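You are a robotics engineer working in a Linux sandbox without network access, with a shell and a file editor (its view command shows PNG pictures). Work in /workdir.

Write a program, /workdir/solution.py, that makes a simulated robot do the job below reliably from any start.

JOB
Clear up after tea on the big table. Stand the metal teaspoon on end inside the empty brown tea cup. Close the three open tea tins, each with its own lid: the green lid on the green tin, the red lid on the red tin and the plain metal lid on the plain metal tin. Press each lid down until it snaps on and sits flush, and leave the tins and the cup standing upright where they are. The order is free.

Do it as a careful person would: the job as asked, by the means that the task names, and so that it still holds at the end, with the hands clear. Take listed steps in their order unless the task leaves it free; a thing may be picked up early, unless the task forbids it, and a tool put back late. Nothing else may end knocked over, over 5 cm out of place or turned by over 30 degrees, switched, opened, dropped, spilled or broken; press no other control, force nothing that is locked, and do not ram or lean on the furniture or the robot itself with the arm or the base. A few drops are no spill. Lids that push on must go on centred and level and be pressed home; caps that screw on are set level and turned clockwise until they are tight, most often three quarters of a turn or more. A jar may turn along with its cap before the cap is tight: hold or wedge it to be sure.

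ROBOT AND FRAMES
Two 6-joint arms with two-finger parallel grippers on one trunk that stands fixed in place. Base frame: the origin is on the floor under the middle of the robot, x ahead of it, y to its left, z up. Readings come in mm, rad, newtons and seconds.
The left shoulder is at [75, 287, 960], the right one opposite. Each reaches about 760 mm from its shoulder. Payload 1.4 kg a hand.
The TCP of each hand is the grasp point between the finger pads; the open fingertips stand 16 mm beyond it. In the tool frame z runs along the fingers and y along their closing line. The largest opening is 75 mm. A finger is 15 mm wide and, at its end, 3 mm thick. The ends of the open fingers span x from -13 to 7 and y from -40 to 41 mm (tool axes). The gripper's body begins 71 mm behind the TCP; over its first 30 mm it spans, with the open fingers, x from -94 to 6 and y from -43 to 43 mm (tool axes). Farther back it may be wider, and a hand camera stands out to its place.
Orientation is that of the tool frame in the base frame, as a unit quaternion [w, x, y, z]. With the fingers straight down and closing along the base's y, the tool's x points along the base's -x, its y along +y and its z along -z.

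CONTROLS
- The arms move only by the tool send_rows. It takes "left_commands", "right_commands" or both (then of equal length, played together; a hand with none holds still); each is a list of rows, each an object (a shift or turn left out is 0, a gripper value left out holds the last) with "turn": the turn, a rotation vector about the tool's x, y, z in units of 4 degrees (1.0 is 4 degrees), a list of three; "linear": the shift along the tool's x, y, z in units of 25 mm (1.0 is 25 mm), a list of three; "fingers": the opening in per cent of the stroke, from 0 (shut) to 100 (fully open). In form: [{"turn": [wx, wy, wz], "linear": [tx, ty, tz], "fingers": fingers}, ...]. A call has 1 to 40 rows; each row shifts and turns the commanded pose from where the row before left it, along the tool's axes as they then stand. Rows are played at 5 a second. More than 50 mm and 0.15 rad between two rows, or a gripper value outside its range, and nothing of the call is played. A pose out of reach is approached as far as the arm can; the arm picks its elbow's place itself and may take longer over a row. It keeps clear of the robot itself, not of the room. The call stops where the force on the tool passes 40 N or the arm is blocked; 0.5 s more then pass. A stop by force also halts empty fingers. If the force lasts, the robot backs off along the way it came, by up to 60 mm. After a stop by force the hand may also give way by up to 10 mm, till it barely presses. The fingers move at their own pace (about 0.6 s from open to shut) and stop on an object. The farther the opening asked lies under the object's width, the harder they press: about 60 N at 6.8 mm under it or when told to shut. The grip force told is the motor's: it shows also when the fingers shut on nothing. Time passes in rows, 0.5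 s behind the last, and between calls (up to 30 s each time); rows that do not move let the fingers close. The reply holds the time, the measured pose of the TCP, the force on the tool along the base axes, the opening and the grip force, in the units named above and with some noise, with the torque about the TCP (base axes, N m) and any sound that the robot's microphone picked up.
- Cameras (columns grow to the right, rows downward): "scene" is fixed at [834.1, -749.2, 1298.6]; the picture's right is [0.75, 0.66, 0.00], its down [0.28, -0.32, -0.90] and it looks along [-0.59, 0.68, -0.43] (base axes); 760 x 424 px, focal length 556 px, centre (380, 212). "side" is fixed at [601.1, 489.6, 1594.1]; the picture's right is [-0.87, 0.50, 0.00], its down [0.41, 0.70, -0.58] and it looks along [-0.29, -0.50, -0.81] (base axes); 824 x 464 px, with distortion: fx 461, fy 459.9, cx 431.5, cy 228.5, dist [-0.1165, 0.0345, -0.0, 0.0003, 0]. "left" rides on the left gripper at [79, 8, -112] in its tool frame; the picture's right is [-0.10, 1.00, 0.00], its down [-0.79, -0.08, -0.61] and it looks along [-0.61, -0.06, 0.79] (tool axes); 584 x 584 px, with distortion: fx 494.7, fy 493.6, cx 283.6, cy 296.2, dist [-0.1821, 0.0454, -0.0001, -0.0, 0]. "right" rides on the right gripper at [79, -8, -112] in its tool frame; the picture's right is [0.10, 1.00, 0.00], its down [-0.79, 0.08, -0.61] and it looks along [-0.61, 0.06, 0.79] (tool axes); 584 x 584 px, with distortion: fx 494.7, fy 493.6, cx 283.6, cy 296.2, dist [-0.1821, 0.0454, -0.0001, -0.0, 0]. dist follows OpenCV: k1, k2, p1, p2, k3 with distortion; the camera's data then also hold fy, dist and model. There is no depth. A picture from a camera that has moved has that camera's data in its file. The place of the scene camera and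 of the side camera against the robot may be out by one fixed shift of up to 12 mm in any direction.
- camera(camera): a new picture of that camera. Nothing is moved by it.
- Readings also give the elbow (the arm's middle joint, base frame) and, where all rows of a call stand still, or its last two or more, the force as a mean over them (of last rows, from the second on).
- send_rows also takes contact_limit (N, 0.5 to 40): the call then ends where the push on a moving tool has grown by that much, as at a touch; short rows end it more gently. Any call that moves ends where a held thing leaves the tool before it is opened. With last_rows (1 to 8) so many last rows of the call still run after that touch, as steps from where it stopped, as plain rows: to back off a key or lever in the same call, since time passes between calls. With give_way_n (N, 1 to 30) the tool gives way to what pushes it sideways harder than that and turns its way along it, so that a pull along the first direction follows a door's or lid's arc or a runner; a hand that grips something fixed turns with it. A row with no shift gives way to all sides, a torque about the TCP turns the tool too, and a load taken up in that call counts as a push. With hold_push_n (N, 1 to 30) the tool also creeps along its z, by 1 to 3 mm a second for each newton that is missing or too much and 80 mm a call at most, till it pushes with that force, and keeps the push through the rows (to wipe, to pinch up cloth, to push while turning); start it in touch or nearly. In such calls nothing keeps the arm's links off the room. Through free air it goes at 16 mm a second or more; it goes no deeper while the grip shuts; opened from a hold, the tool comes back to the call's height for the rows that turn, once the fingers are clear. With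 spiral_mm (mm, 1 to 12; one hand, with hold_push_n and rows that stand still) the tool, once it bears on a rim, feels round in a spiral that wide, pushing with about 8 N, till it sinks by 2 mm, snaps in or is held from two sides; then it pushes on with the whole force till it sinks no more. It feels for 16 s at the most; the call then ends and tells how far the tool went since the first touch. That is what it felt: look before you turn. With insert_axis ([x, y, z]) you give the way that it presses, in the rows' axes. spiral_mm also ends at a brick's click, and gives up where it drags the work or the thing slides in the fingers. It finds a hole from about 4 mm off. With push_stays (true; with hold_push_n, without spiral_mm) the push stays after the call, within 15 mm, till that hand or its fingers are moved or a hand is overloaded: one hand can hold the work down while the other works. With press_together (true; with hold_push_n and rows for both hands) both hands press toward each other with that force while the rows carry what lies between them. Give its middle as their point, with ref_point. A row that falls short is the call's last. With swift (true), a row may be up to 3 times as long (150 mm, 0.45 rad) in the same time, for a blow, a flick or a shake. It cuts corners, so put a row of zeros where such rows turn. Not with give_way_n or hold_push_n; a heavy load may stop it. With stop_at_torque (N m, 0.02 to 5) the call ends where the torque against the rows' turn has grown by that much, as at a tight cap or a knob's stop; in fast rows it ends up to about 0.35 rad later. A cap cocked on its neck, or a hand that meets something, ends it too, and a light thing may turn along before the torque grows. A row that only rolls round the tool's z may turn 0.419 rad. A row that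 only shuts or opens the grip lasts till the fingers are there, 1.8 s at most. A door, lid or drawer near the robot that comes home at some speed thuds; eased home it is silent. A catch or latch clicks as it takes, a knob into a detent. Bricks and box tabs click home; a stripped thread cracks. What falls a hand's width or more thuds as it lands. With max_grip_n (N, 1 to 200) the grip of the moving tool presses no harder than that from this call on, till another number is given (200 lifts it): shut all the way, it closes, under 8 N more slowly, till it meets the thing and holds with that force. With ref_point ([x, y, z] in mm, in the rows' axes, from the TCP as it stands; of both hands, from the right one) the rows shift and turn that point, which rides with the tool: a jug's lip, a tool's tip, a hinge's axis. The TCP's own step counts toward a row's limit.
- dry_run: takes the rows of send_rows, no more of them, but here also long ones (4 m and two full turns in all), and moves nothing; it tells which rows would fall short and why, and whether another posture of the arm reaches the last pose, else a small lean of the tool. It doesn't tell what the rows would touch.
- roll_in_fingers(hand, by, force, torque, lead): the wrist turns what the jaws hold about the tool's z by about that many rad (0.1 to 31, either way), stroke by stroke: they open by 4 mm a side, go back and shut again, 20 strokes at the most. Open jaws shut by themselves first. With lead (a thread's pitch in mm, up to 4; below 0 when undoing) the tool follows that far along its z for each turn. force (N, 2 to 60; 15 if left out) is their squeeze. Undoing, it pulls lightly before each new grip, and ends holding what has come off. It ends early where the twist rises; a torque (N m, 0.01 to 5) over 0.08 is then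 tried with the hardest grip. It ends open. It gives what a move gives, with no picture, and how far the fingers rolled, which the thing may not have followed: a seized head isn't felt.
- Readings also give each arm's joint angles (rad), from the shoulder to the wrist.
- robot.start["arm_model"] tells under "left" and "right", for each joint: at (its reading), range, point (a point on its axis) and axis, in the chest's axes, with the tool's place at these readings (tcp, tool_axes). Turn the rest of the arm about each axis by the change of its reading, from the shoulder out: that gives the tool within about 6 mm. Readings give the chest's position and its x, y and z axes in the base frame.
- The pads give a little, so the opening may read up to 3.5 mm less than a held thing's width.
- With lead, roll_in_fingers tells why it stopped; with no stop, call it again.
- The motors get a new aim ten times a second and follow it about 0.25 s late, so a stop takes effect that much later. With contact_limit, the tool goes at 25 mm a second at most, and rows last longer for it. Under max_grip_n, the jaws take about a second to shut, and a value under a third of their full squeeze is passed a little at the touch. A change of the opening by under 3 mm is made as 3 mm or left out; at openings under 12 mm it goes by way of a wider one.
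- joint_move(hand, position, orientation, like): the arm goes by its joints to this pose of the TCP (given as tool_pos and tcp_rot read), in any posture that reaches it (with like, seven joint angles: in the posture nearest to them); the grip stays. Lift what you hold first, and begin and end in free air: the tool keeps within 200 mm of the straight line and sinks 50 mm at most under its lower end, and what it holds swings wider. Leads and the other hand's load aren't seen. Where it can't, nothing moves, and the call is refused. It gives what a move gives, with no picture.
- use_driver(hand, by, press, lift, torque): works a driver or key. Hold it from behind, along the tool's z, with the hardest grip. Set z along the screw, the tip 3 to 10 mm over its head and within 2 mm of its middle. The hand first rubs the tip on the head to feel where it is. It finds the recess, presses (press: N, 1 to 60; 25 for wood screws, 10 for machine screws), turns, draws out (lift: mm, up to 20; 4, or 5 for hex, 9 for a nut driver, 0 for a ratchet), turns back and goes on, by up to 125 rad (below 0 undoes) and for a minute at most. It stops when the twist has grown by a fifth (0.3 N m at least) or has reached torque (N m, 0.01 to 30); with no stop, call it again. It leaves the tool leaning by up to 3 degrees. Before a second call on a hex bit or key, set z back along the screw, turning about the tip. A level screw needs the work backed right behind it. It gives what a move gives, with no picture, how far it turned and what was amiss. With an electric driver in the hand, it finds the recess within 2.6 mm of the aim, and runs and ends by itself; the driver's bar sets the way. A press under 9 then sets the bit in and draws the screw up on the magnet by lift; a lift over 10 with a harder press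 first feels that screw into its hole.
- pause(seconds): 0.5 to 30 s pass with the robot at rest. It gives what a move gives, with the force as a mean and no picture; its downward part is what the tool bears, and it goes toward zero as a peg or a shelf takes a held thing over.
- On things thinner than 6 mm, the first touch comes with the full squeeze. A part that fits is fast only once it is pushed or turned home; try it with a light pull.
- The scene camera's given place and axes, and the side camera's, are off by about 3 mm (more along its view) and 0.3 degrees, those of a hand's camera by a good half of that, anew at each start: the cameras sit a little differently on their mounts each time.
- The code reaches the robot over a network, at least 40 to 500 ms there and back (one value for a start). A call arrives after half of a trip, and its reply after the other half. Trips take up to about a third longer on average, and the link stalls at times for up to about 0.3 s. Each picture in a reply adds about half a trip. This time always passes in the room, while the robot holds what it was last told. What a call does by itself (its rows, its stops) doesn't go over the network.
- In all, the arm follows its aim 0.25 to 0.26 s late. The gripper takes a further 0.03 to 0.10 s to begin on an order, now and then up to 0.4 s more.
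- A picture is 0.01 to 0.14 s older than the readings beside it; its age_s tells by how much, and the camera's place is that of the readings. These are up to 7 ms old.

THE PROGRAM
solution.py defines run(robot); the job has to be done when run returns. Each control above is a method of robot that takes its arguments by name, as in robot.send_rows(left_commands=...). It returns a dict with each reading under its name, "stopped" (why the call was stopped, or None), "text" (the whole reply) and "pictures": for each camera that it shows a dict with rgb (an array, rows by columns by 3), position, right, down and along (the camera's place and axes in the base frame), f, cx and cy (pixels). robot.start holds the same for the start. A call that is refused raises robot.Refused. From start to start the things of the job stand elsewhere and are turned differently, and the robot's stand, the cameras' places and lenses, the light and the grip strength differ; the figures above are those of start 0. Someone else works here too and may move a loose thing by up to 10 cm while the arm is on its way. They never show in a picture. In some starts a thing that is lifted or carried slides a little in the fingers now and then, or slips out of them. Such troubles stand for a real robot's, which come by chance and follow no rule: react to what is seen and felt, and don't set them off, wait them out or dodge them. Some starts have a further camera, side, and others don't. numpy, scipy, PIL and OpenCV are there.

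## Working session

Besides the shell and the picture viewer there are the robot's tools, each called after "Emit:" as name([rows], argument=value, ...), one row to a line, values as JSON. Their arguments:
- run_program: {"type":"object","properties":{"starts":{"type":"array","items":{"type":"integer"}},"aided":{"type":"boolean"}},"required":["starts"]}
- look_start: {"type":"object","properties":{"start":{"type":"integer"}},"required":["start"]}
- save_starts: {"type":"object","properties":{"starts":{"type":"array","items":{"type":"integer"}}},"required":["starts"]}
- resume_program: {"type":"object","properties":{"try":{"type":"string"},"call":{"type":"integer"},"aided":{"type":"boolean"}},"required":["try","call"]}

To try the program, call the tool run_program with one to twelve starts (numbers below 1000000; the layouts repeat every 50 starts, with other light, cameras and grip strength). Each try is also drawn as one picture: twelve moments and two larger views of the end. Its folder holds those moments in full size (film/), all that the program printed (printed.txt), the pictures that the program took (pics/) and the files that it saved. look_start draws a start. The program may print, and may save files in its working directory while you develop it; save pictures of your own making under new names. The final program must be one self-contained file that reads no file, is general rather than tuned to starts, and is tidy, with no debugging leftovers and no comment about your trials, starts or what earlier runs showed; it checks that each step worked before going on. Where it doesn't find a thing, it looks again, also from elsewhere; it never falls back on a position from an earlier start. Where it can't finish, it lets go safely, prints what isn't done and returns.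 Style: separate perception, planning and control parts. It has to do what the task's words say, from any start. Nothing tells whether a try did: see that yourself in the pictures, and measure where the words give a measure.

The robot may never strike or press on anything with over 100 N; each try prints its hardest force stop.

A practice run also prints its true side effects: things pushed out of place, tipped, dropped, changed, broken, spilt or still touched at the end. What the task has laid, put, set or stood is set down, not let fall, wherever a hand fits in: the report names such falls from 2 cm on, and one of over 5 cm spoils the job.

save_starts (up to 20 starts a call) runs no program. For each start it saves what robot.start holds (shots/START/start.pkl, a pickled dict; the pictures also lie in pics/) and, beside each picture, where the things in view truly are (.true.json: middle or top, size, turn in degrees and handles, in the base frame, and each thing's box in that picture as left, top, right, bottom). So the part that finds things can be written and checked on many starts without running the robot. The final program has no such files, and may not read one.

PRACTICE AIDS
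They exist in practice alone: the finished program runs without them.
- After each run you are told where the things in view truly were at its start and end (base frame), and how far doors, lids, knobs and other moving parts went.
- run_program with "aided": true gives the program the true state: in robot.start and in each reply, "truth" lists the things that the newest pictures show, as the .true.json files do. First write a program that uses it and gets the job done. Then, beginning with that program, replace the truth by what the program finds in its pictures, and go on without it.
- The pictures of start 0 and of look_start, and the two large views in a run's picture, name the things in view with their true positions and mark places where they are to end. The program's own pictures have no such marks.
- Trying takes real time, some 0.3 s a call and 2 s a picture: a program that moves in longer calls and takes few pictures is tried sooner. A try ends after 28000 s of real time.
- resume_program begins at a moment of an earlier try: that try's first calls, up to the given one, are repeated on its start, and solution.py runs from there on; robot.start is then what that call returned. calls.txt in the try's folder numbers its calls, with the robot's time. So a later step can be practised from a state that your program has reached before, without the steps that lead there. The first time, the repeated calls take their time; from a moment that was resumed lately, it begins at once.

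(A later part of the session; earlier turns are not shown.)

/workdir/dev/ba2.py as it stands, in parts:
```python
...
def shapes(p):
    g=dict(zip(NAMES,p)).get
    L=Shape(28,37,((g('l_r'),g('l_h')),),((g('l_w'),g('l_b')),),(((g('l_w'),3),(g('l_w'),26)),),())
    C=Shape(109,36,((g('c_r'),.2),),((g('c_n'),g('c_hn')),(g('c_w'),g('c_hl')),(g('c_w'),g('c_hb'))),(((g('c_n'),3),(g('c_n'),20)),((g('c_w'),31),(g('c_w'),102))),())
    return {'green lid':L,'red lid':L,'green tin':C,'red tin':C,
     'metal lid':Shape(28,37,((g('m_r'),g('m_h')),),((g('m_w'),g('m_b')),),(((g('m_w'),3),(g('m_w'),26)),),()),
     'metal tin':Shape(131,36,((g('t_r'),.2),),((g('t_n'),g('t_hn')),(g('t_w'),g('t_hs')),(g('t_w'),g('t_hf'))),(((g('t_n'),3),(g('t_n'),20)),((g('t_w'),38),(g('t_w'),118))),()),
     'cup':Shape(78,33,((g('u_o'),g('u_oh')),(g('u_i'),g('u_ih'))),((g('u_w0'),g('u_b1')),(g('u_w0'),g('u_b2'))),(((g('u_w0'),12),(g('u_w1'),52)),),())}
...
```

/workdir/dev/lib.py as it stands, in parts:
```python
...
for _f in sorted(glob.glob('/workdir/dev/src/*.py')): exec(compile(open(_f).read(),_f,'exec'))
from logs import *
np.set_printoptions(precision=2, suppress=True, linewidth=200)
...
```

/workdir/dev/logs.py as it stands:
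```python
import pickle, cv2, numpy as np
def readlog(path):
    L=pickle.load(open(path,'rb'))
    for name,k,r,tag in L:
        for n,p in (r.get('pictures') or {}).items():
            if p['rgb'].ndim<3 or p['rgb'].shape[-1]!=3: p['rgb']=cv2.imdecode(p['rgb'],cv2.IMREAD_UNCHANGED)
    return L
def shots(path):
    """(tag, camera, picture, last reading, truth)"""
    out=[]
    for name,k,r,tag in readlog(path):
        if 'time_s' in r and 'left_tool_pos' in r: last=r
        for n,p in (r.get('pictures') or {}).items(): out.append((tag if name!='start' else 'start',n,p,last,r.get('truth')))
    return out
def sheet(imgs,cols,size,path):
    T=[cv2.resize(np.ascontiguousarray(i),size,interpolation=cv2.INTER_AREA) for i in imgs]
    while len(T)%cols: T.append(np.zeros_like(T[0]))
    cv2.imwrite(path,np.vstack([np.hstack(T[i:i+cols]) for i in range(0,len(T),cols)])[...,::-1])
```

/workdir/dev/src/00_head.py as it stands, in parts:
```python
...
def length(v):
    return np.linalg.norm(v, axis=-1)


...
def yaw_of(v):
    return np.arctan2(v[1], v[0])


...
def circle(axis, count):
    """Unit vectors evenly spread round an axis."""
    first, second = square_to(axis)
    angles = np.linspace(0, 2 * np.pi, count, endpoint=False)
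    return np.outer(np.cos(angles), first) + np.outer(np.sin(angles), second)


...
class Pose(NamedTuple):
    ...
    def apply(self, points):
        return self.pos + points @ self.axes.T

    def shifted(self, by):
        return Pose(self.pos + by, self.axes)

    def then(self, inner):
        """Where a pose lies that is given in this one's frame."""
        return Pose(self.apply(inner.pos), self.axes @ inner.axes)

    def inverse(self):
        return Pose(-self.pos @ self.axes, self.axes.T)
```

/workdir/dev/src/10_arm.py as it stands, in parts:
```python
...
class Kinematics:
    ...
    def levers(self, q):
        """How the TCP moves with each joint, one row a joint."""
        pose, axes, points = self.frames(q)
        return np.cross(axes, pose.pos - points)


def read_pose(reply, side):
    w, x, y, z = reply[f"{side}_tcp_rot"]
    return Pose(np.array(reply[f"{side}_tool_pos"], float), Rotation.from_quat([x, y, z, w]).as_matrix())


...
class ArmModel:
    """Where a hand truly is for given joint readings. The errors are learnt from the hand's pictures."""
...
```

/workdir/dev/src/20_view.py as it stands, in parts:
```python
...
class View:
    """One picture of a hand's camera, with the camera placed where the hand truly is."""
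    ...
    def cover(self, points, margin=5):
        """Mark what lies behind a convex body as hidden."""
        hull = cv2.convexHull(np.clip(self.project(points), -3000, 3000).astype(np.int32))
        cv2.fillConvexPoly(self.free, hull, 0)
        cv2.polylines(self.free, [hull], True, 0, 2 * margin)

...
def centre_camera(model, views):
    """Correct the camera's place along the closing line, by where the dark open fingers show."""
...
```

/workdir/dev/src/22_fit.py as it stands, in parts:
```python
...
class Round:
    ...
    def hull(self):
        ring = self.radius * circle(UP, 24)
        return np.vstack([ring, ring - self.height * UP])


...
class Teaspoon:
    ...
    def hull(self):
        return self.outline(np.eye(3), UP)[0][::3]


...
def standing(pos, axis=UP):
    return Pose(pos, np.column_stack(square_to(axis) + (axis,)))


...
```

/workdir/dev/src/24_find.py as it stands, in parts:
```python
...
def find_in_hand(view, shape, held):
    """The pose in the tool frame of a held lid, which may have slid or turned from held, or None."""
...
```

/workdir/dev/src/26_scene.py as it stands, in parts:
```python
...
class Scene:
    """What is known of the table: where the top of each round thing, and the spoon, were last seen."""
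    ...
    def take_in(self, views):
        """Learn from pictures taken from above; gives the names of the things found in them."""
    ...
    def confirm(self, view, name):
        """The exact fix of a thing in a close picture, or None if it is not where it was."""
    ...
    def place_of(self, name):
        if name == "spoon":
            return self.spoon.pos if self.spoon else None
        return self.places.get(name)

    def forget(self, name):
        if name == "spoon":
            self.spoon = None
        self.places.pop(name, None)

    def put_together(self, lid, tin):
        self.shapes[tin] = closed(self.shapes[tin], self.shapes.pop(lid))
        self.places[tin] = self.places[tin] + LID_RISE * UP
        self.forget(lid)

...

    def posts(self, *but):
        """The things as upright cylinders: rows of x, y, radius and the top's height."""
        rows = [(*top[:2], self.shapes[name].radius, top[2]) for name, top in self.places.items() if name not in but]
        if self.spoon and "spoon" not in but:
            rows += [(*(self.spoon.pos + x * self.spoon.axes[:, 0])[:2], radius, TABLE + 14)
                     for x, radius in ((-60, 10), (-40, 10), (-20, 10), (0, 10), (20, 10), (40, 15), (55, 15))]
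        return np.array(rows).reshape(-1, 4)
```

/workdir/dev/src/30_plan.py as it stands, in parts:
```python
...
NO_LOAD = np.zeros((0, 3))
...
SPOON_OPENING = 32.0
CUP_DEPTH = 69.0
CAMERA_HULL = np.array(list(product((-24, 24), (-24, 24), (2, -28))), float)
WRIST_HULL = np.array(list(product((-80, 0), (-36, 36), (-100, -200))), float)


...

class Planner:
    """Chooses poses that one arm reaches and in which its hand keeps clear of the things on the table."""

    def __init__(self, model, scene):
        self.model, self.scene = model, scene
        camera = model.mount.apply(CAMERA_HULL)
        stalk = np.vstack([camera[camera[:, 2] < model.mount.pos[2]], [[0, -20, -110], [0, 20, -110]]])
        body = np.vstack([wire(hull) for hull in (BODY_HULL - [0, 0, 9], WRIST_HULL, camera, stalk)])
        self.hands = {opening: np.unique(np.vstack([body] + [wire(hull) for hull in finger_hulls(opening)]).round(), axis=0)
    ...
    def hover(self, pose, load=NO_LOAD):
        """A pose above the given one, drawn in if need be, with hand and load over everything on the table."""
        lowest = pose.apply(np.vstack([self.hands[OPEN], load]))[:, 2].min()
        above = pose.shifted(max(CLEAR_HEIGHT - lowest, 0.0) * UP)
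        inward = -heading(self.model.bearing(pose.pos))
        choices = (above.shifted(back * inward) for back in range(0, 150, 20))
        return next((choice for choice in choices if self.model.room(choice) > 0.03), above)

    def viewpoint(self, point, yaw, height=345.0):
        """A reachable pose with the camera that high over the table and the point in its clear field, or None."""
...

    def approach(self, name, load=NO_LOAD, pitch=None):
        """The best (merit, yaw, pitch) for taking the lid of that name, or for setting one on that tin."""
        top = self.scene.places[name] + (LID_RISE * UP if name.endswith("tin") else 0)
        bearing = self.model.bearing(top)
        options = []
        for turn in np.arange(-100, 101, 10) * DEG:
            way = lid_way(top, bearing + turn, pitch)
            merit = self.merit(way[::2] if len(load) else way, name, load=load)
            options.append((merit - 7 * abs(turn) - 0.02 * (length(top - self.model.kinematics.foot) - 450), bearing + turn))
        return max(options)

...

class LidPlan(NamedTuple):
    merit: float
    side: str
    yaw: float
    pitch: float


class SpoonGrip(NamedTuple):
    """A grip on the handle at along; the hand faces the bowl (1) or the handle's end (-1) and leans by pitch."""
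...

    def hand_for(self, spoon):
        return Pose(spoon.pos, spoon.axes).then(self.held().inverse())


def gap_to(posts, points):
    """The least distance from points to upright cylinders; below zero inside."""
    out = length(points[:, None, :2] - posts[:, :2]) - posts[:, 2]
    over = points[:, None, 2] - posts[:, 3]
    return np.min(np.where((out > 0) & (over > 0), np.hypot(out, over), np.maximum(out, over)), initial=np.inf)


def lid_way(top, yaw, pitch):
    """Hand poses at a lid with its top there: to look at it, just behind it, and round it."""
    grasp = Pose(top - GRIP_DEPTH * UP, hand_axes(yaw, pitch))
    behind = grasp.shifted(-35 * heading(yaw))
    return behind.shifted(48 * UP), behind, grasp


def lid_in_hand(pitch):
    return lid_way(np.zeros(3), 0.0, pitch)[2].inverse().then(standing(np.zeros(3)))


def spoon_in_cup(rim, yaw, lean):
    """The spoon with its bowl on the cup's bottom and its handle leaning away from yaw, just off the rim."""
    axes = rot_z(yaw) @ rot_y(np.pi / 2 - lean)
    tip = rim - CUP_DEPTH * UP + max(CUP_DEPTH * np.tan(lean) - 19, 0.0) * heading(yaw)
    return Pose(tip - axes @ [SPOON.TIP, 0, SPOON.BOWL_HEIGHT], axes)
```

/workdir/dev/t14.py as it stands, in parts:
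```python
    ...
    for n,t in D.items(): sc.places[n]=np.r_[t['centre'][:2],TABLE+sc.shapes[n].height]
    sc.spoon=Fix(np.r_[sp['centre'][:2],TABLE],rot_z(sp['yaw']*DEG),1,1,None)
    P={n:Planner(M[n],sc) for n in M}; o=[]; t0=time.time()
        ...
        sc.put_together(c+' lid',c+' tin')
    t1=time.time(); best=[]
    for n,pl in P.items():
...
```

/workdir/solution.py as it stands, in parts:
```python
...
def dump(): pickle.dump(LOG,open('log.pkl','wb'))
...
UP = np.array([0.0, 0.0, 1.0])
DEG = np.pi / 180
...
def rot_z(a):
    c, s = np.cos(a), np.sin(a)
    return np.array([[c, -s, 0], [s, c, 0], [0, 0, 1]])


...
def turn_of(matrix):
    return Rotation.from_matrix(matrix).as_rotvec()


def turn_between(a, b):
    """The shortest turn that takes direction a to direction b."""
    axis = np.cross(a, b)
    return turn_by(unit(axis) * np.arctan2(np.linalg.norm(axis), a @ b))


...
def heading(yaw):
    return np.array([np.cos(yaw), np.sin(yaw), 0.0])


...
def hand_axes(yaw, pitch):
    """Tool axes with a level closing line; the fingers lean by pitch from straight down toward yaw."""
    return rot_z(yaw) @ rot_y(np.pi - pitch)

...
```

```bash
cd /workdir; python - <<'E'
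p='/workdir/dev/src/30_plan.py'; s=open(p).read()
a=s.index('class Planner'); b=s.index('class LidPlan'); c=s.index('def gap_to')
head=s[:a]; planner=s[a:b]; tuples=s[b:c]; helpers=s[c:]
a=planner.index('    def approach(')
planner=planner[:a]+'''    def approach(self, name, pitch, load=NO_LOAD):
        """The best (merit, yaw) for taking the lid of that name, or for setting the load on that tin."""
        top = self.scene.places[name] + (LID_RISE * UP if len(load) else 0.0)
        bearing = self.model.bearing(top)
        far = 0.02 * (length(top - self.model.kinematics.foot) - 450)
        options = []
        for turn in np.arange(-100, 101, 10) * DEG:
            way = lid_way(top, bearing + turn, pitch)
            merit = self.merit(way[::2] if len(load) else way, name, load=load)
            options.append((merit - 7 * abs(turn) - far, bearing + turn))
        return max(options)

    def plan_lid(self, lid, tin):
        plans = []
        for pitch in np.array([30, 35, 25, 40, 20]) * DEG:
            taking, yaw = self.approach(lid, pitch)
            setting, _ = self.approach(tin, pitch, lid_in_hand(pitch).apply(self.scene.shapes[lid].hull()))
            merit = 0.75 * min(taking, setting) + 0.25 * max(taking, setting) - 0.25 * abs(pitch / DEG - 30)
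            plans.append(LidPlan(merit, self.model.side, yaw, pitch))
            if merit > GOOD:
                break
        return max(plans)

    def at_spoon(self, grip, spoon):
        """The merit of taking the spoon, or laying it down, in that pose with that grip."""
        return self.merit([grip.hand_for(spoon)], "spoon", SPOON_OPENING, grip.load())

    def into_cup(self, grip):
        """The best (merit, yaw, lean) for standing the spoon in the cup from that grip."""
        options = []
        for yaw, lean in product(np.arange(0, 360, 15) * DEG, np.array([12, 20, 26]) * DEG):
            hand = grip.hand_for(spoon_in_cup(self.scene.places["cup"], yaw, lean))
            merit = self.merit([hand.shifted(CUP_ENTRY * UP), hand], "cup", SPOON_OPENING, grip.load())
            options.append((merit - 0.15 * abs(lean / DEG - 20) - 2 * abs(self.model.joints(hand)[5]), yaw, lean))
        return max(options)


def plan_spoon(planners, scene):
    """How to take the spoon so that it can be stood in the cup, or else to lay it down more handily."""
    grips = [(planner, SpoonGrip(*choice)) for planner in planners
             for choice in product((1, -1), np.arange(-16, 33, 8) * DEG, (-28.0, -42.0))]
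    for_cup = [(planner.into_cup(grip)[0], planner, grip) for planner, grip in grips]
    for_cup = sorted((entry for entry in for_cup if entry[0] > 0), key=lambda entry: -entry[0])

    def direct(spoon):
        best = SpoonPlan(-np.inf, "", None, None)
        for merit, planner, grip in for_cup:
            if merit > best.merit:
                best = max(best, SpoonPlan(min(merit, planner.at_spoon(grip, spoon)), planner.model.side, grip, None),
                           key=lambda plan: plan.merit)
        return best

    best = direct(scene.spoon)
    takes = sorted(((planner.at_spoon(grip, scene.spoon), planner, grip) for planner, grip in grips),
                   key=lambda entry: -entry[0])[:8]
    for spoon in scene.spoon_spots():
        if best.merit > FAIR:
            break
        later = direct(spoon).merit
        for merit, planner, grip in takes:
            if min(merit, later) - 3 > best.merit:
                merit = min(merit, later, planner.at_spoon(grip, spoon)) - 3
                best = max(best, SpoonPlan(merit, planner.model.side, grip, spoon), key=lambda plan: plan.merit)
    return best


'''
tuples=tuples.replace('''    def hand_for(self, spoon):''','''    def load(self):
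        return self.held().apply(SPOON.hull())

    def hand_for(self, spoon):''')+'''class SpoonPlan(NamedTuple):
    """With lay_at, the spoon is only laid down there, to be taken anew."""
    merit: float
    side: str
    grip: SpoonGrip
    lay_at: Pose


'''
head=head.replace("CUP_DEPTH = 69.0\n","CUP_DEPTH = 69.0\nCUP_ENTRY = CUP_DEPTH + 15.0\nGOOD, FAIR, POOR = 16.0, 8.0, -12.0\n")
open(p,'w').write(head+tuples+helpers+planner)
p='/workdir/dev/src/26_scene.py'; s=open(p).read()
s=s.replace('''    def posts(self, *but):''','''    def spoon_spots(self):
        """Other poses for the spoon, nearest first, in which it lies where things have been seen standing."""
        feet = np.vstack([s.measure()[0] + 30 * circle(UP, 8) for s in self.sightings if length(s.measure()[1]) < 3])
        table = cv2.convexHull(feet[:, :2].astype(np.float32))
        shifts = sorted(product(range(-120, 121, 30), range(-200, 201, 50), [0]), key=lambda shift: np.hypot(*shift[:2]))
        for shift, yaw in product(shifts, np.arange(0, 360, 30) * DEG):
            spoon = Pose(self.spoon.pos + shift, rot_z(yaw))
            ends = spoon.apply(np.outer([SPOON.END, SPOON.BOWL], [1, 0, 0]))
            if all(cv2.pointPolygonTest(table, (x, y), False) > 0 for x, y, _ in ends):
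                yield spoon

    def posts(self, *but):''')
open(p,'w').write(s)
E
cat > dev/src/40_control.py <<'E'
# ============================================================ control

class Setback(Exception):
    """A step did not work out; the job may try it again."""


class Arm:
    """Brings one hand to true poses, although its joints are soft and stick."""

    LAG = np.array([3.0, 9.0, 9.0, 5.0, 5.0, 5.0]) * 1e-3
    CLOSE_ENOUGH = np.array([1.0, 1.5, 1.5, 3.0, 3.0, 4.0]) * 1e-3
    STIFFNESS = np.array([80.0, 80.0, 80.0, 60.0, 10.0, 10.0]) * 1e3

    def __init__(self, robot, side):
        self.robot, self.side = robot, side
        self.model = ArmModel(robot.start, side)
        self.read(robot.start)
        self.aim = self.joints

    @property
    def pose(self):
        return self.model.pose(self.joints)

    def read(self, reply):
        self.joints = self.model.kinematics.inverse(read_pose(reply, self.side))
        self.opening = reply[f"{self.side}_grip_width"]
        self.heard = str(reply.get("heard", ""))

    def send(self, rows):
        for first in range(0, len(rows), 40):
            reply = self.robot.send_rows(**{f"{self.side}_commands": rows[first:first + 40]})
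            self.read(reply)
            if reply["stopped"]:
                self.aim = self.joints
                raise Setback(reply["stopped"])

    def follow(self, aims, turn_rate=0.13, rest=1):
        """Lead the commanded pose through these joint angles, in rows of allowed size."""
        kinematics, rows = self.model.kinematics, []
        at = kinematics.pose(self.aim)
        for before, aim in zip([self.aim] + aims, aims):
            whole = at.inverse().then(kinematics.pose(aim))
            count = int(max(length(whole.pos) / 45, length(turn_of(whole.axes)) / turn_rate)) + 1
            for joints in np.linspace(before, aim, count + 1)[1:]:
                step = at.inverse().then(kinematics.pose(joints))
                rows.append({"linear": (step.pos / 25).tolist(), "turn": (turn_of(step.axes) / (4 * DEG)).tolist()})
                at = kinematics.pose(joints)
        self.aim = aims[-1]
        self.send(rows + [{"linear": [0.0, 0.0, 0.0]}] * rest)

    def move(self, *goals, step=30.0):
        """Take the TCP along straight lines, easing in and out, each joint led by its friction's lag."""
        start, joints, aims = self.pose, self.joints, []
        lead = np.clip(self.aim - joints, -self.LAG, self.LAG)
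        for goal in goals:
            first, last = joints, self.model.joints(goal)
            count = int(max(length(goal.pos - start.pos) / step, np.abs(last - first).max() / 0.09)) + 2
            for part in (1 - np.cos(np.linspace(0, np.pi, count + 1)[1:])) / 2:
                axes = self.model.pose(first + part * (last - first)).axes
                before, joints = joints, self.model.joints(Pose(start.pos + part * (goal.pos - start.pos), axes))
                lead = np.where(np.abs(joints - before) > 3e-4, np.sign(joints - before) * self.LAG, lead)
                aims.append(joints + lead)
            start = goal
        self.follow(aims)

    def settle(self, goal, within=1.0, tries=6):
        """Work off what friction leaves of a move, till the TCP is that near to the goal."""
        target = self.model.joints(goal)
        for _ in range(tries):
            if length((goal.pos - self.pose.pos) * [1, 1, 0.6]) < within:
                break
            miss, pull = target - self.joints, self.aim - self.joints
            way = np.sign(miss)
            lead = way * np.maximum(way * pull, 0.7 * self.LAG)
            self.follow([np.where(np.abs(miss) > self.CLOSE_ENOUGH, target + lead, self.aim)])
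        note('  settle', self.pose.pos - goal.pos, np.degrees(turn_of(self.pose.axes @ goal.axes.T)), _)  #D

    def nudge(self, shift, count=1):
        """Shift the commanded pose, whatever the hand is touching."""
        aimed = self.model.pose(self.aim)
        self.follow([self.model.joints(aimed.shifted(part * shift)) for part in np.linspace(0, 1, count + 1)[1:]])

    def bear(self, pose, force):
        """Hold a pose and push with a force there, by stretching each joint's spring as far as it takes."""
        joints = self.model.joints(pose)
        self.follow([joints + self.model.kinematics.levers(joints) @ force / self.STIFFNESS], turn_rate=0.03)

    def set_fingers(self, opening):
        self.send([{"fingers": 100 * opening / OPEN}, {"linear": [0.0, 0.0, 0.0]}])

    def look(self):
        view = View(self.robot.camera(camera=self.side)["pictures"][self.side], self.model, self.opening)
        self.joints = view.joints
        return view


E
cat > dev/src/50_job.py <<'E'
# ============================================================ the job

COLOURS = ("green", "red", "metal")
ATTEMPTS = 5


class Hand:
    """One arm with its planner, and what it carries."""

    def __init__(self, arm, scene):
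        self.arm, self.scene = arm, scene
        self.planner = Planner(arm.model, scene)
        self.outward = np.sign(arm.model.kinematics.foot[1])
        self.shape = self.held = None

    def load(self):
        return self.held.apply(self.shape.hull()) if self.held else NO_LOAD

    def travel(self, goal):
        """Go up, over the things, and down to the goal."""
        ends = self.arm.pose, goal
        up, over = (self.planner.hover(pose, self.load()) for pose in ends)
        way = [pose for pose, end in zip((up, over), ends) if length(pose.pos - end.pos) > 3]
        self.arm.move(*way, goal)

    def park(self):
        rest = Pose(self.arm.model.kinematics.foot + [200, 150 * self.outward, 40], hand_axes(0.0, 5 * DEG))
        if length(self.arm.pose.pos - rest.pos) > 40:
            self.travel(rest)

    def look(self):
        """A picture, with what a held lid hides left out."""
        view = self.arm.look()
        if isinstance(self.shape, Round):
            held = find_in_hand(view, self.shape, self.held)
            if held is None:
                raise Setback("the lid is not seen between the fingers")
            self.held = held
            note('  held', held.pos, np.degrees(turn_of(turn_between(lid_in_hand(30*DEG).axes[:,2], held.axes[:,2]))))  #D
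            view.cover(view.hand.apply(self.load()))
        return view

    def look_at(self, point, yaw):
        """A picture of a point from above, in a list that is empty if the arm cannot get there."""
        pose = self.planner.viewpoint(point, yaw)
        if pose is None:
            return []
        self.travel(pose)
        return [self.look()]

    def sweep(self, turn=0.0):
        """Pictures of this arm's half of the table."""
        points = ((370, 270, 14), (520, 270, 100), (520, 90, 100), (370, 90, 14))
        return [view for x, y, height in points
                for view in self.look_at(np.array([x, y * self.outward, TABLE + height]), -turn * self.outward)]

    def spot(self, name):
        """Look where a thing was and, if it is gone, round about; whether it was found."""
        place = self.scene.place_of(name)
        bearing = self.arm.model.bearing(place)
        for ahead, aside, turn in ((0, 0, 0), (-70, 0, 0), (60, 0, 0), (0, 80, -0.5), (0, -80, 0.5)):
            if name in self.scene.take_in(self.look_at(place + rot_z(bearing) @ [ahead, aside, 0], bearing + turn)):
                note('spot', name, self.scene.place_of(name), ahead, aside)  #D
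                return True
        self.scene.forget(name)
        return False

    def let_go(self, opening, retreat):
        self.arm.set_fingers(opening)
        self.shape = self.held = None
        self.arm.move(self.arm.pose.shifted(retreat), step=8.0)


class LidWork:
    """Takes one lid to its tin and presses it home."""

    TILT = 6 * DEG

    def __init__(self, hand, lid, tin, plan):
        self.hand, self.arm, self.scene = hand, hand.arm, hand.scene
        self.lid, self.tin, self.yaw, self.pitch = lid, tin, plan.yaw, plan.pitch
        self.shape = self.scene.shapes[lid]

    def take(self):
        """Slide the open fingers round the lid from behind, which centres it, and shut them."""
        self.arm.set_fingers(OPEN)
        self.hand.travel(lid_way(self.scene.places[self.lid], self.yaw, self.pitch)[0])
        fix = self.scene.confirm(self.hand.look(), self.lid)
        if fix is None:
            raise Setback(f"the {self.lid} is not where it was")
        note('lid', fix.pos, fix.score)  #D
        _, behind, grasp = lid_way(fix.pos, self.yaw, self.pitch)
        self.arm.move(behind, step=12.0)
        self.arm.settle(behind)
        for _ in range(3):
            self.arm.move(grasp, step=3.0)
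            self.arm.settle(grasp, within=2.0, tries=3)
            view = self.hand.look()
            held = find_in_hand(view, self.shape, lid_in_hand(self.pitch))
            if held is None:
                raise Setback(f"the {self.lid} did not come between the fingers")
            top = view.hand.apply(held.pos)
            grasp = lid_way(top, self.yaw, self.pitch)[2]
            note('  round', top - fix.pos, grasp.pos - view.hand.pos)  #D
            if length(grasp.pos - view.hand.pos) < 4.0:
                break
        self.arm.set_fingers(0.0)
        note('  shut', self.arm.opening)  #D
        if self.arm.opening < 2 * self.shape.radius - 7:
            raise Setback(f"the fingers missed the {self.lid}")
        self.hand.shape, self.hand.held = self.shape, held
        self.arm.move(self.arm.pose.shifted(25 * UP), step=8.0)

    def hand_with(self, mouth, tilt=0.0):
        """The hand's pose with the middle of the lid's mouth there and its near edge lowered by tilt."""
        axes = hand_axes(self.yaw, self.pitch)
        axis = np.cos(tilt) * UP - np.sin(tilt) * heading(self.yaw)
        axes = turn_between(axes @ self.hand.held.axes[:, 2], axis) @ axes
        return Pose(mouth - axes @ self.hand.held.apply(-self.shape.height * UP), axes)

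    def mouth(self):
        return self.arm.pose.then(self.hand.held).apply(-self.shape.height * UP)

    def face_tin(self):
        """Carry the lid to just short of the tin; the middle of the tin's top, or None if it is not there."""
        merit, self.yaw = self.hand.planner.approach(self.tin, self.pitch, self.hand.load())
        if merit < POOR:
            raise Setback(f"the {self.tin} cannot be reached with the lid")
        self.hand.travel(self.hand_with(self.scene.places[self.tin] - 35 * heading(self.yaw) + 27 * UP))
        fix = self.scene.confirm(self.hand.look(), self.tin)
        note('tin', fix and (fix.pos, fix.score, fix.seen))  #D
        return fix and fix.pos

    def hook(self, top):
        """Hook the lid's near edge behind the neck and slide it on till it drops over; whether it did."""
        frame = rot_z(self.yaw)
        start = self.hand_with(top + frame @ [-7, 0, 11], self.TILT)
        self.arm.move(start, step=8.0)
        self.arm.settle(start)
        fix = fit(self.hand.look(), self.scene.shapes[self.tin], standing(top), (3.0, 3.0, 1.0), 0.3 * DEG)
        note('  tin again', fix.pos - top, fix.score, fix.seen)  #D
        if fix.score < 0.45:
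            return False
        top = fix.pos
        ahead, aside, over = (self.mouth() - top) @ frame
        self.arm.nudge(frame @ [-7 - ahead, -aside, -over - 2], count=4)
        for _ in range(16):
            ahead, aside, over = (self.mouth() - top) @ frame
            note('  hook', np.array([ahead, aside, over]))  #D
            if over < -9:
                return True
            if ahead > 4:
                break
            pressed = (self.arm.pose.pos - self.arm.model.pose(self.arm.aim).pos)[2]
            self.arm.nudge(frame @ [1.5 if over < 4 else 0.0, -0.5 * aside, -1.5 if pressed < 14 else 0.0])
        return False

    def press(self):
        """Level the lid and push ever harder; whether it was heard to snap."""
        seat = self.hand_with(self.mouth())
        snapped = False
        for force in range(4, 42, 3):
            try:
                self.arm.bear(seat.shifted((self.arm.pose.pos - seat.pos)[2] * UP), -force * UP)
            except Setback as e:
                note('  press stopped', force, e)  #D
                snapped = "snap" in self.arm.heard
                break
            note('  press', force, self.arm.pose.pos - seat.pos, self.arm.heard)  #D
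            if "snap" in self.arm.heard:
                snapped = True
                break
        for _ in range(2):
            self.arm.bear(seat.shifted((self.arm.pose.pos - seat.pos)[2] * UP), -1.0 * UP)
        return snapped

    def put_on(self):
        for _ in range(ATTEMPTS):
            top = self.face_tin()
            if top is None:
                if not self.hand.spot(self.tin):
                    break
            elif self.hook(top):
                snapped = self.press()
                self.hand.let_go(OPEN, 15 * UP - 40 * heading(self.yaw))
                return snapped
            else:
                self.arm.move(self.arm.pose.shifted(25 * UP), step=8.0)
        raise Setback(f"the {self.lid} did not go onto the {self.tin}")


class SpoonWork:
    """Takes the spoon by its handle and stands it in the cup, or lays it down more handily."""

    def __init__(self, hand, grip):
        self.hand, self.arm, self.scene, self.grip = hand, hand.arm, hand.scene, grip

    def come_down(self, goal):
        near = goal.shifted(15 * UP)
        self.hand.travel(near)
        self.arm.settle(near, within=1.5)
        self.arm.move(goal, step=4.0)
        self.arm.settle(goal, within=1.2, tries=3)

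    def take(self):
        self.arm.set_fingers(SPOON_OPENING)
        self.come_down(self.grip.hand_for(self.scene.spoon))
        self.hand.look()  #D
        self.arm.set_fingers(0.0)
        self.hand.look()  #D
        self.hand.shape, self.hand.held = SPOON, self.grip.held()
        self.arm.move(self.arm.pose.shifted(25 * UP), step=8.0)
        note('spoon grip', self.arm.opening)  #D
        self.hand.look()  #D
        if self.arm.opening < 1.0:
            raise Setback("the fingers missed the spoon")

    def lay(self, spoon):
        self.come_down(self.grip.hand_for(spoon))
        self.scene.spoon = spoon
        self.hand.let_go(SPOON_OPENING, 30 * UP)

    def stand(self):
        if not self.hand.spot("cup"):
            raise Setback("the cup is not found")
        merit, yaw, lean = self.hand.planner.into_cup(self.grip)
        note('into cup', merit, yaw / DEG, lean / DEG)  #D
        if merit < POOR:
            raise Setback("the cup cannot be reached with the spoon")
        goal = self.grip.hand_for(spoon_in_cup(self.scene.places["cup"], yaw, lean))
        entry = goal.shifted(CUP_ENTRY * UP)
        self.hand.travel(entry)
        self.arm.settle(entry, within=2.0)
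        self.hand.look()  #D
        self.arm.move(goal.shifted(12 * UP), step=8.0)
        self.hand.look()  #D
        self.arm.move(goal, step=4.0)
        self.arm.settle(goal, within=2.0, tries=2)
        self.scene.forget("spoon")
        self.hand.let_go(SPOON_OPENING + 15, -45 * goal.axes[:, 2] + 15 * UP)
        self.hand.look()  #D


class Job:
    def __init__(self, robot):
        arms = [Arm(robot, side) for side in ("left", "right")]
        self.scene = Scene([arm.model for arm in arms])
        self.hands = {arm.side: Hand(arm, self.scene) for arm in arms}
        self.planners = [hand.planner for hand in self.hands.values()]
        self.left_to_do = [f"{colour} tin" for colour in COLOURS] + ["spoon"]

    def use(self, side):
        """The hand of that side, with the other one out of its way."""
        for hand in self.hands.values():
            if hand.arm.side != side:
                hand.park()
        return self.hands[side]

    def survey(self, turn=0.0):
        views = []
        for side in self.hands:
            hand = self.use(side)
            hand.arm.set_fingers(OPEN)
            own = hand.sweep(turn)
            centre_camera(hand.arm.model, own)
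            views += own
        self.scene.take_in(views)
        note('survey', {k: v[:2].round() for k, v in self.scene.places.items()}, self.scene.place_of('spoon'))  #D
        note('errors', [(np.degrees(m.errors[:6]).round(1), m.errors[6:].round(), m.mount_error[1].round(1)) for m in self.scene.models])  #D

    def know(self, *names):
        for turn in (0.5, -0.4, 0.0, None):
            missing = [name for name in names if self.scene.place_of(name) is None]
            if missing and turn is None:
                raise Setback("not found: " + ", ".join(missing))
            if missing:
                self.survey(turn)

    def fresh_plan(self, name, make_plan):
        """The plan for a thing, made after the hand that is to carry it out has seen it from above."""
        plan = make_plan()
        for _ in range(3):
            if plan.merit < POOR:
                break
            side = plan.side
            if not self.use(side).spot(name):
                raise Setback(f"the {name} is not where it was")
            plan = make_plan()
            if plan.side == side and plan.merit >= POOR:
                note('plan', name, plan)  #D
                return plan
        raise Setback(f"no way to take the {name}")

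    def close(self, tin):
        lid = tin.replace("tin", "lid")
        self.know(lid, tin)
        plan = self.fresh_plan(lid, lambda: max(planner.plan_lid(lid, tin) for planner in self.planners))
        work = LidWork(self.use(plan.side), lid, tin, plan)
        work.take()
        snapped = work.put_on()
        self.scene.put_together(lid, tin)
        fix = self.scene.confirm(work.hand.look(), tin)  #D
        note('closed', snapped, fix and (fix.pos, fix.score))  #D
        self.left_to_do.remove(tin)

    def stand_spoon(self, _):
        self.know("spoon", "cup")
        plan = self.fresh_plan("spoon", lambda: plan_spoon(self.planners, self.scene))
        work = SpoonWork(self.use(plan.side), plan.grip)
        work.take()
        if plan.lay_at:
            work.lay(plan.lay_at)
        else:
            work.stand()
            self.left_to_do.remove("spoon")

    def do(self):
        self.survey()
        for name in list(self.left_to_do):
            for _ in range(ATTEMPTS):
                if name in self.left_to_do:
                    try:
                        (self.stand_spoon if name == "spoon" else self.close)(name)
                    except Setback as setback:
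                        print(f"{name}: {setback}")
                        for hand in self.hands.values():
                            if hand.held:
                                return
        for hand in self.hands.values():
            hand.park()
        print("not done: " + ", ".join(self.left_to_do) if self.left_to_do else "all done")


def run(robot):
    Job(robot).do()
E
cat > dev/rec.py <<'E'

import pickle as _pk, traceback as _tb
np.set_printoptions(precision=1, suppress=True, linewidth=200, legacy='1.25')
def note(*a):
    s=' '.join(f'{x:.2f}' if isinstance(x,float) else str(x) for x in a)
    REC.notes.append(f'[{len(REC.log)-1}] '+s); REC.log.append(('note',{}, {},s)) if False else None
class _Rec:
    def __init__(s, robot):
        s._r = robot; s.start = robot.start; s.Refused = robot.Refused; s.log = [('start', {}, robot.start, '')]; s.tag=''; s.notes=[]
    def __getattr__(s, name):
        fn = getattr(s._r, name)
        def call(**k):
            r = fn(**k)
            c = dict(r)
            if c.get('pictures'):
                c['pictures'] = {n: {**p, 'rgb': cv2.imencode('.png', p['rgb'])[1]} for n, p in c['pictures'].items()}
            s.log.append((name, k, c, s.tag))
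            if r.get('stopped') or r.get('heard'): note('!!', r.get('stopped'), r.get('heard'))
            return r
        return call
_run = run
_print = print
def print(*a): note('PRINT',*a); _print(*a)
def run(robot):
    global REC
    REC = r = _Rec(robot)
    try: _run(r)
    except Exception:
        note(_tb.format_exc()); raise
    finally:
        _pk.dump(r.log, open('log.pkl', 'wb')); open('notes.txt','w').write('\n'.join(r.notes)+'\n')
E
cat > dev/build.sh <<'E'
#!/bin/bash
cd /workdir
if [ "$1" = final ]; then cat dev/src/*.py | grep -v '#D$' > solution.py; else cat dev/src/*.py dev/rec.py > solution.py; fi
python -c "import ast;ast.parse(open('/workdir/solution.py').read())" && wc -l solution.py
E
chmod +x dev/build.sh; dev/build.sh
sed -i 's/^from logs import \*/from logs import *\ndef note(*a): pass/' dev/lib.py
python - <<'E'
s=open('/workdir/dev/t14.py').read()
a=s.index("    t1=time.time()")
s=s[:a]+'''    t1=time.time(); p=plan_spoon(list(P.values()),sc)
    print(i,'spoon',sp['yaw'],round(p.merit,1),p.side,p.grip and (p.grip.facing,round(p.grip.pitch/DEG),p.grip.along),p.lay_at and (p.lay_at.pos-sc.spoon.pos,round(yaw_of(p.lay_at.axes[:,0])/DEG)),f'{t1-t0:.1f} {time.time()-t1:.1f}')
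'''
s=s.replace("    sc.spoon=Fix","""    class FS:
        def __init__(s,p): s.p=p
        def measure(s): return s.p,np.zeros(3)
    sc.sightings=[FS(p) for p in sc.places.values()]
    sc.spoon=Fix""")
open('/workdir/dev/t14.py','w').write(s)
E
python dev/t14.py
```

```text
1368 solution.py
0 spoon 91.0 9.1 left (-1, 16, -42.0) None 1.2 2.7
1 spoon -177.0 11.5 left (-1, 8, -28.0) None 1.0 2.5
2 spoon -63.0 18.0 right (-1, 0, -42.0) None 1.3 3.2
3 spoon 178.0 6.6 right (-1, 32, -28.0) (array([-30.,   0.,   0.]), -90) 1.6 9.9
4 spoon -6.0 10.6 left (1, 32, -42.0) None 0.9 2.4
5 spoon -116.0 15.3 left (-1, 8, -28.0) None 1.3 2.5
6 spoon -74.0 17.9 right (-1, 0, -42.0) None 1.4 2.8
7 spoon -159.0 14.3 left (-1, 8, -28.0) None 0.9 2.3
8 spoon 84.0 17.5 left (-1, 0, -28.0) None 1.3 2.4
9 spoon -69.0 17.0 right (-1, 8, -42.0) None 1.5 2.6
10 spoon -130.0 14.6 left (-1, 32, -28.0) (array([0., 0., 0.]), 90) 0.9 2.8
11 spoon 179.0 -0.1 right (-1, 32, -28.0) (array([0., 0., 0.]), -90) 1.1 7.1
12 spoon -166.0 10.7 left (-1, 32, -42.0) (array([0., 0., 0.]), 90) 1.3 2.5
13 spoon -5.0 14.6 left (1, 16, -42.0) None 0.9 2.8
14 spoon 14.0 14.8 left (-1, -16, -42.0) None 1.0 2.3
15 spoon -36.0 14.5 left (1, 16, -42.0) None 1.1 2.3
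16 spoon 178.0 11.1 left (-1, 24, -28.0) (array([0., 0., 0.]), 90) 1.0 2.1
17 spoon 111.0 13.7 left (-1, 32, -28.0) (array([0., 0., 0.]), 90) 0.9 2.7
18 spoon 4.0 14.1 left (1, 16, -42.0) None 1.0 2.6
19 spoon 91.0 15.4 left (-1, 8, -28.0) None 1.1 2.3
20 spoon -97.0 8.9 left (1, 8, -28.0) None 1.1 2.4
21 spoon -126.0 14.5 left (-1, 24, -28.0) (array([0., 0., 0.]), 90) 1.0 2.7
22 spoon 119.0 10.6 right (1, 8, -28.0) (array([0., 0., 0.]), 90) 1.3 2.7
23 spoon 113.0 13.3 right (1, 0, -42.0) (array([0., 0., 0.]), 60) 1.8 3.0
24 spoon 21.0 17.2 left (-1, -16, -28.0) None 0.9 2.3
25 spoon 115.0 8.9 left (-1, 32, -28.0) (array([0., 0., 0.]), 90) 1.5 2.3
26 spoon 21.0 17.4 left (-1, -8, -28.0) None 0.9 2.3
27 spoon -58.0 14.5 left (1, 16, -42.0) None 0.9 2.2
28 spoon -176.0 15.0 left (-1, 32, -28.0) (array([0., 0., 0.]), 90) 0.9 3.0
29 spoon -164.0 11.9 right (-1, 32, -28.0) (array([-30.,   0.,   0.]), -90) 0.9 3.2
```

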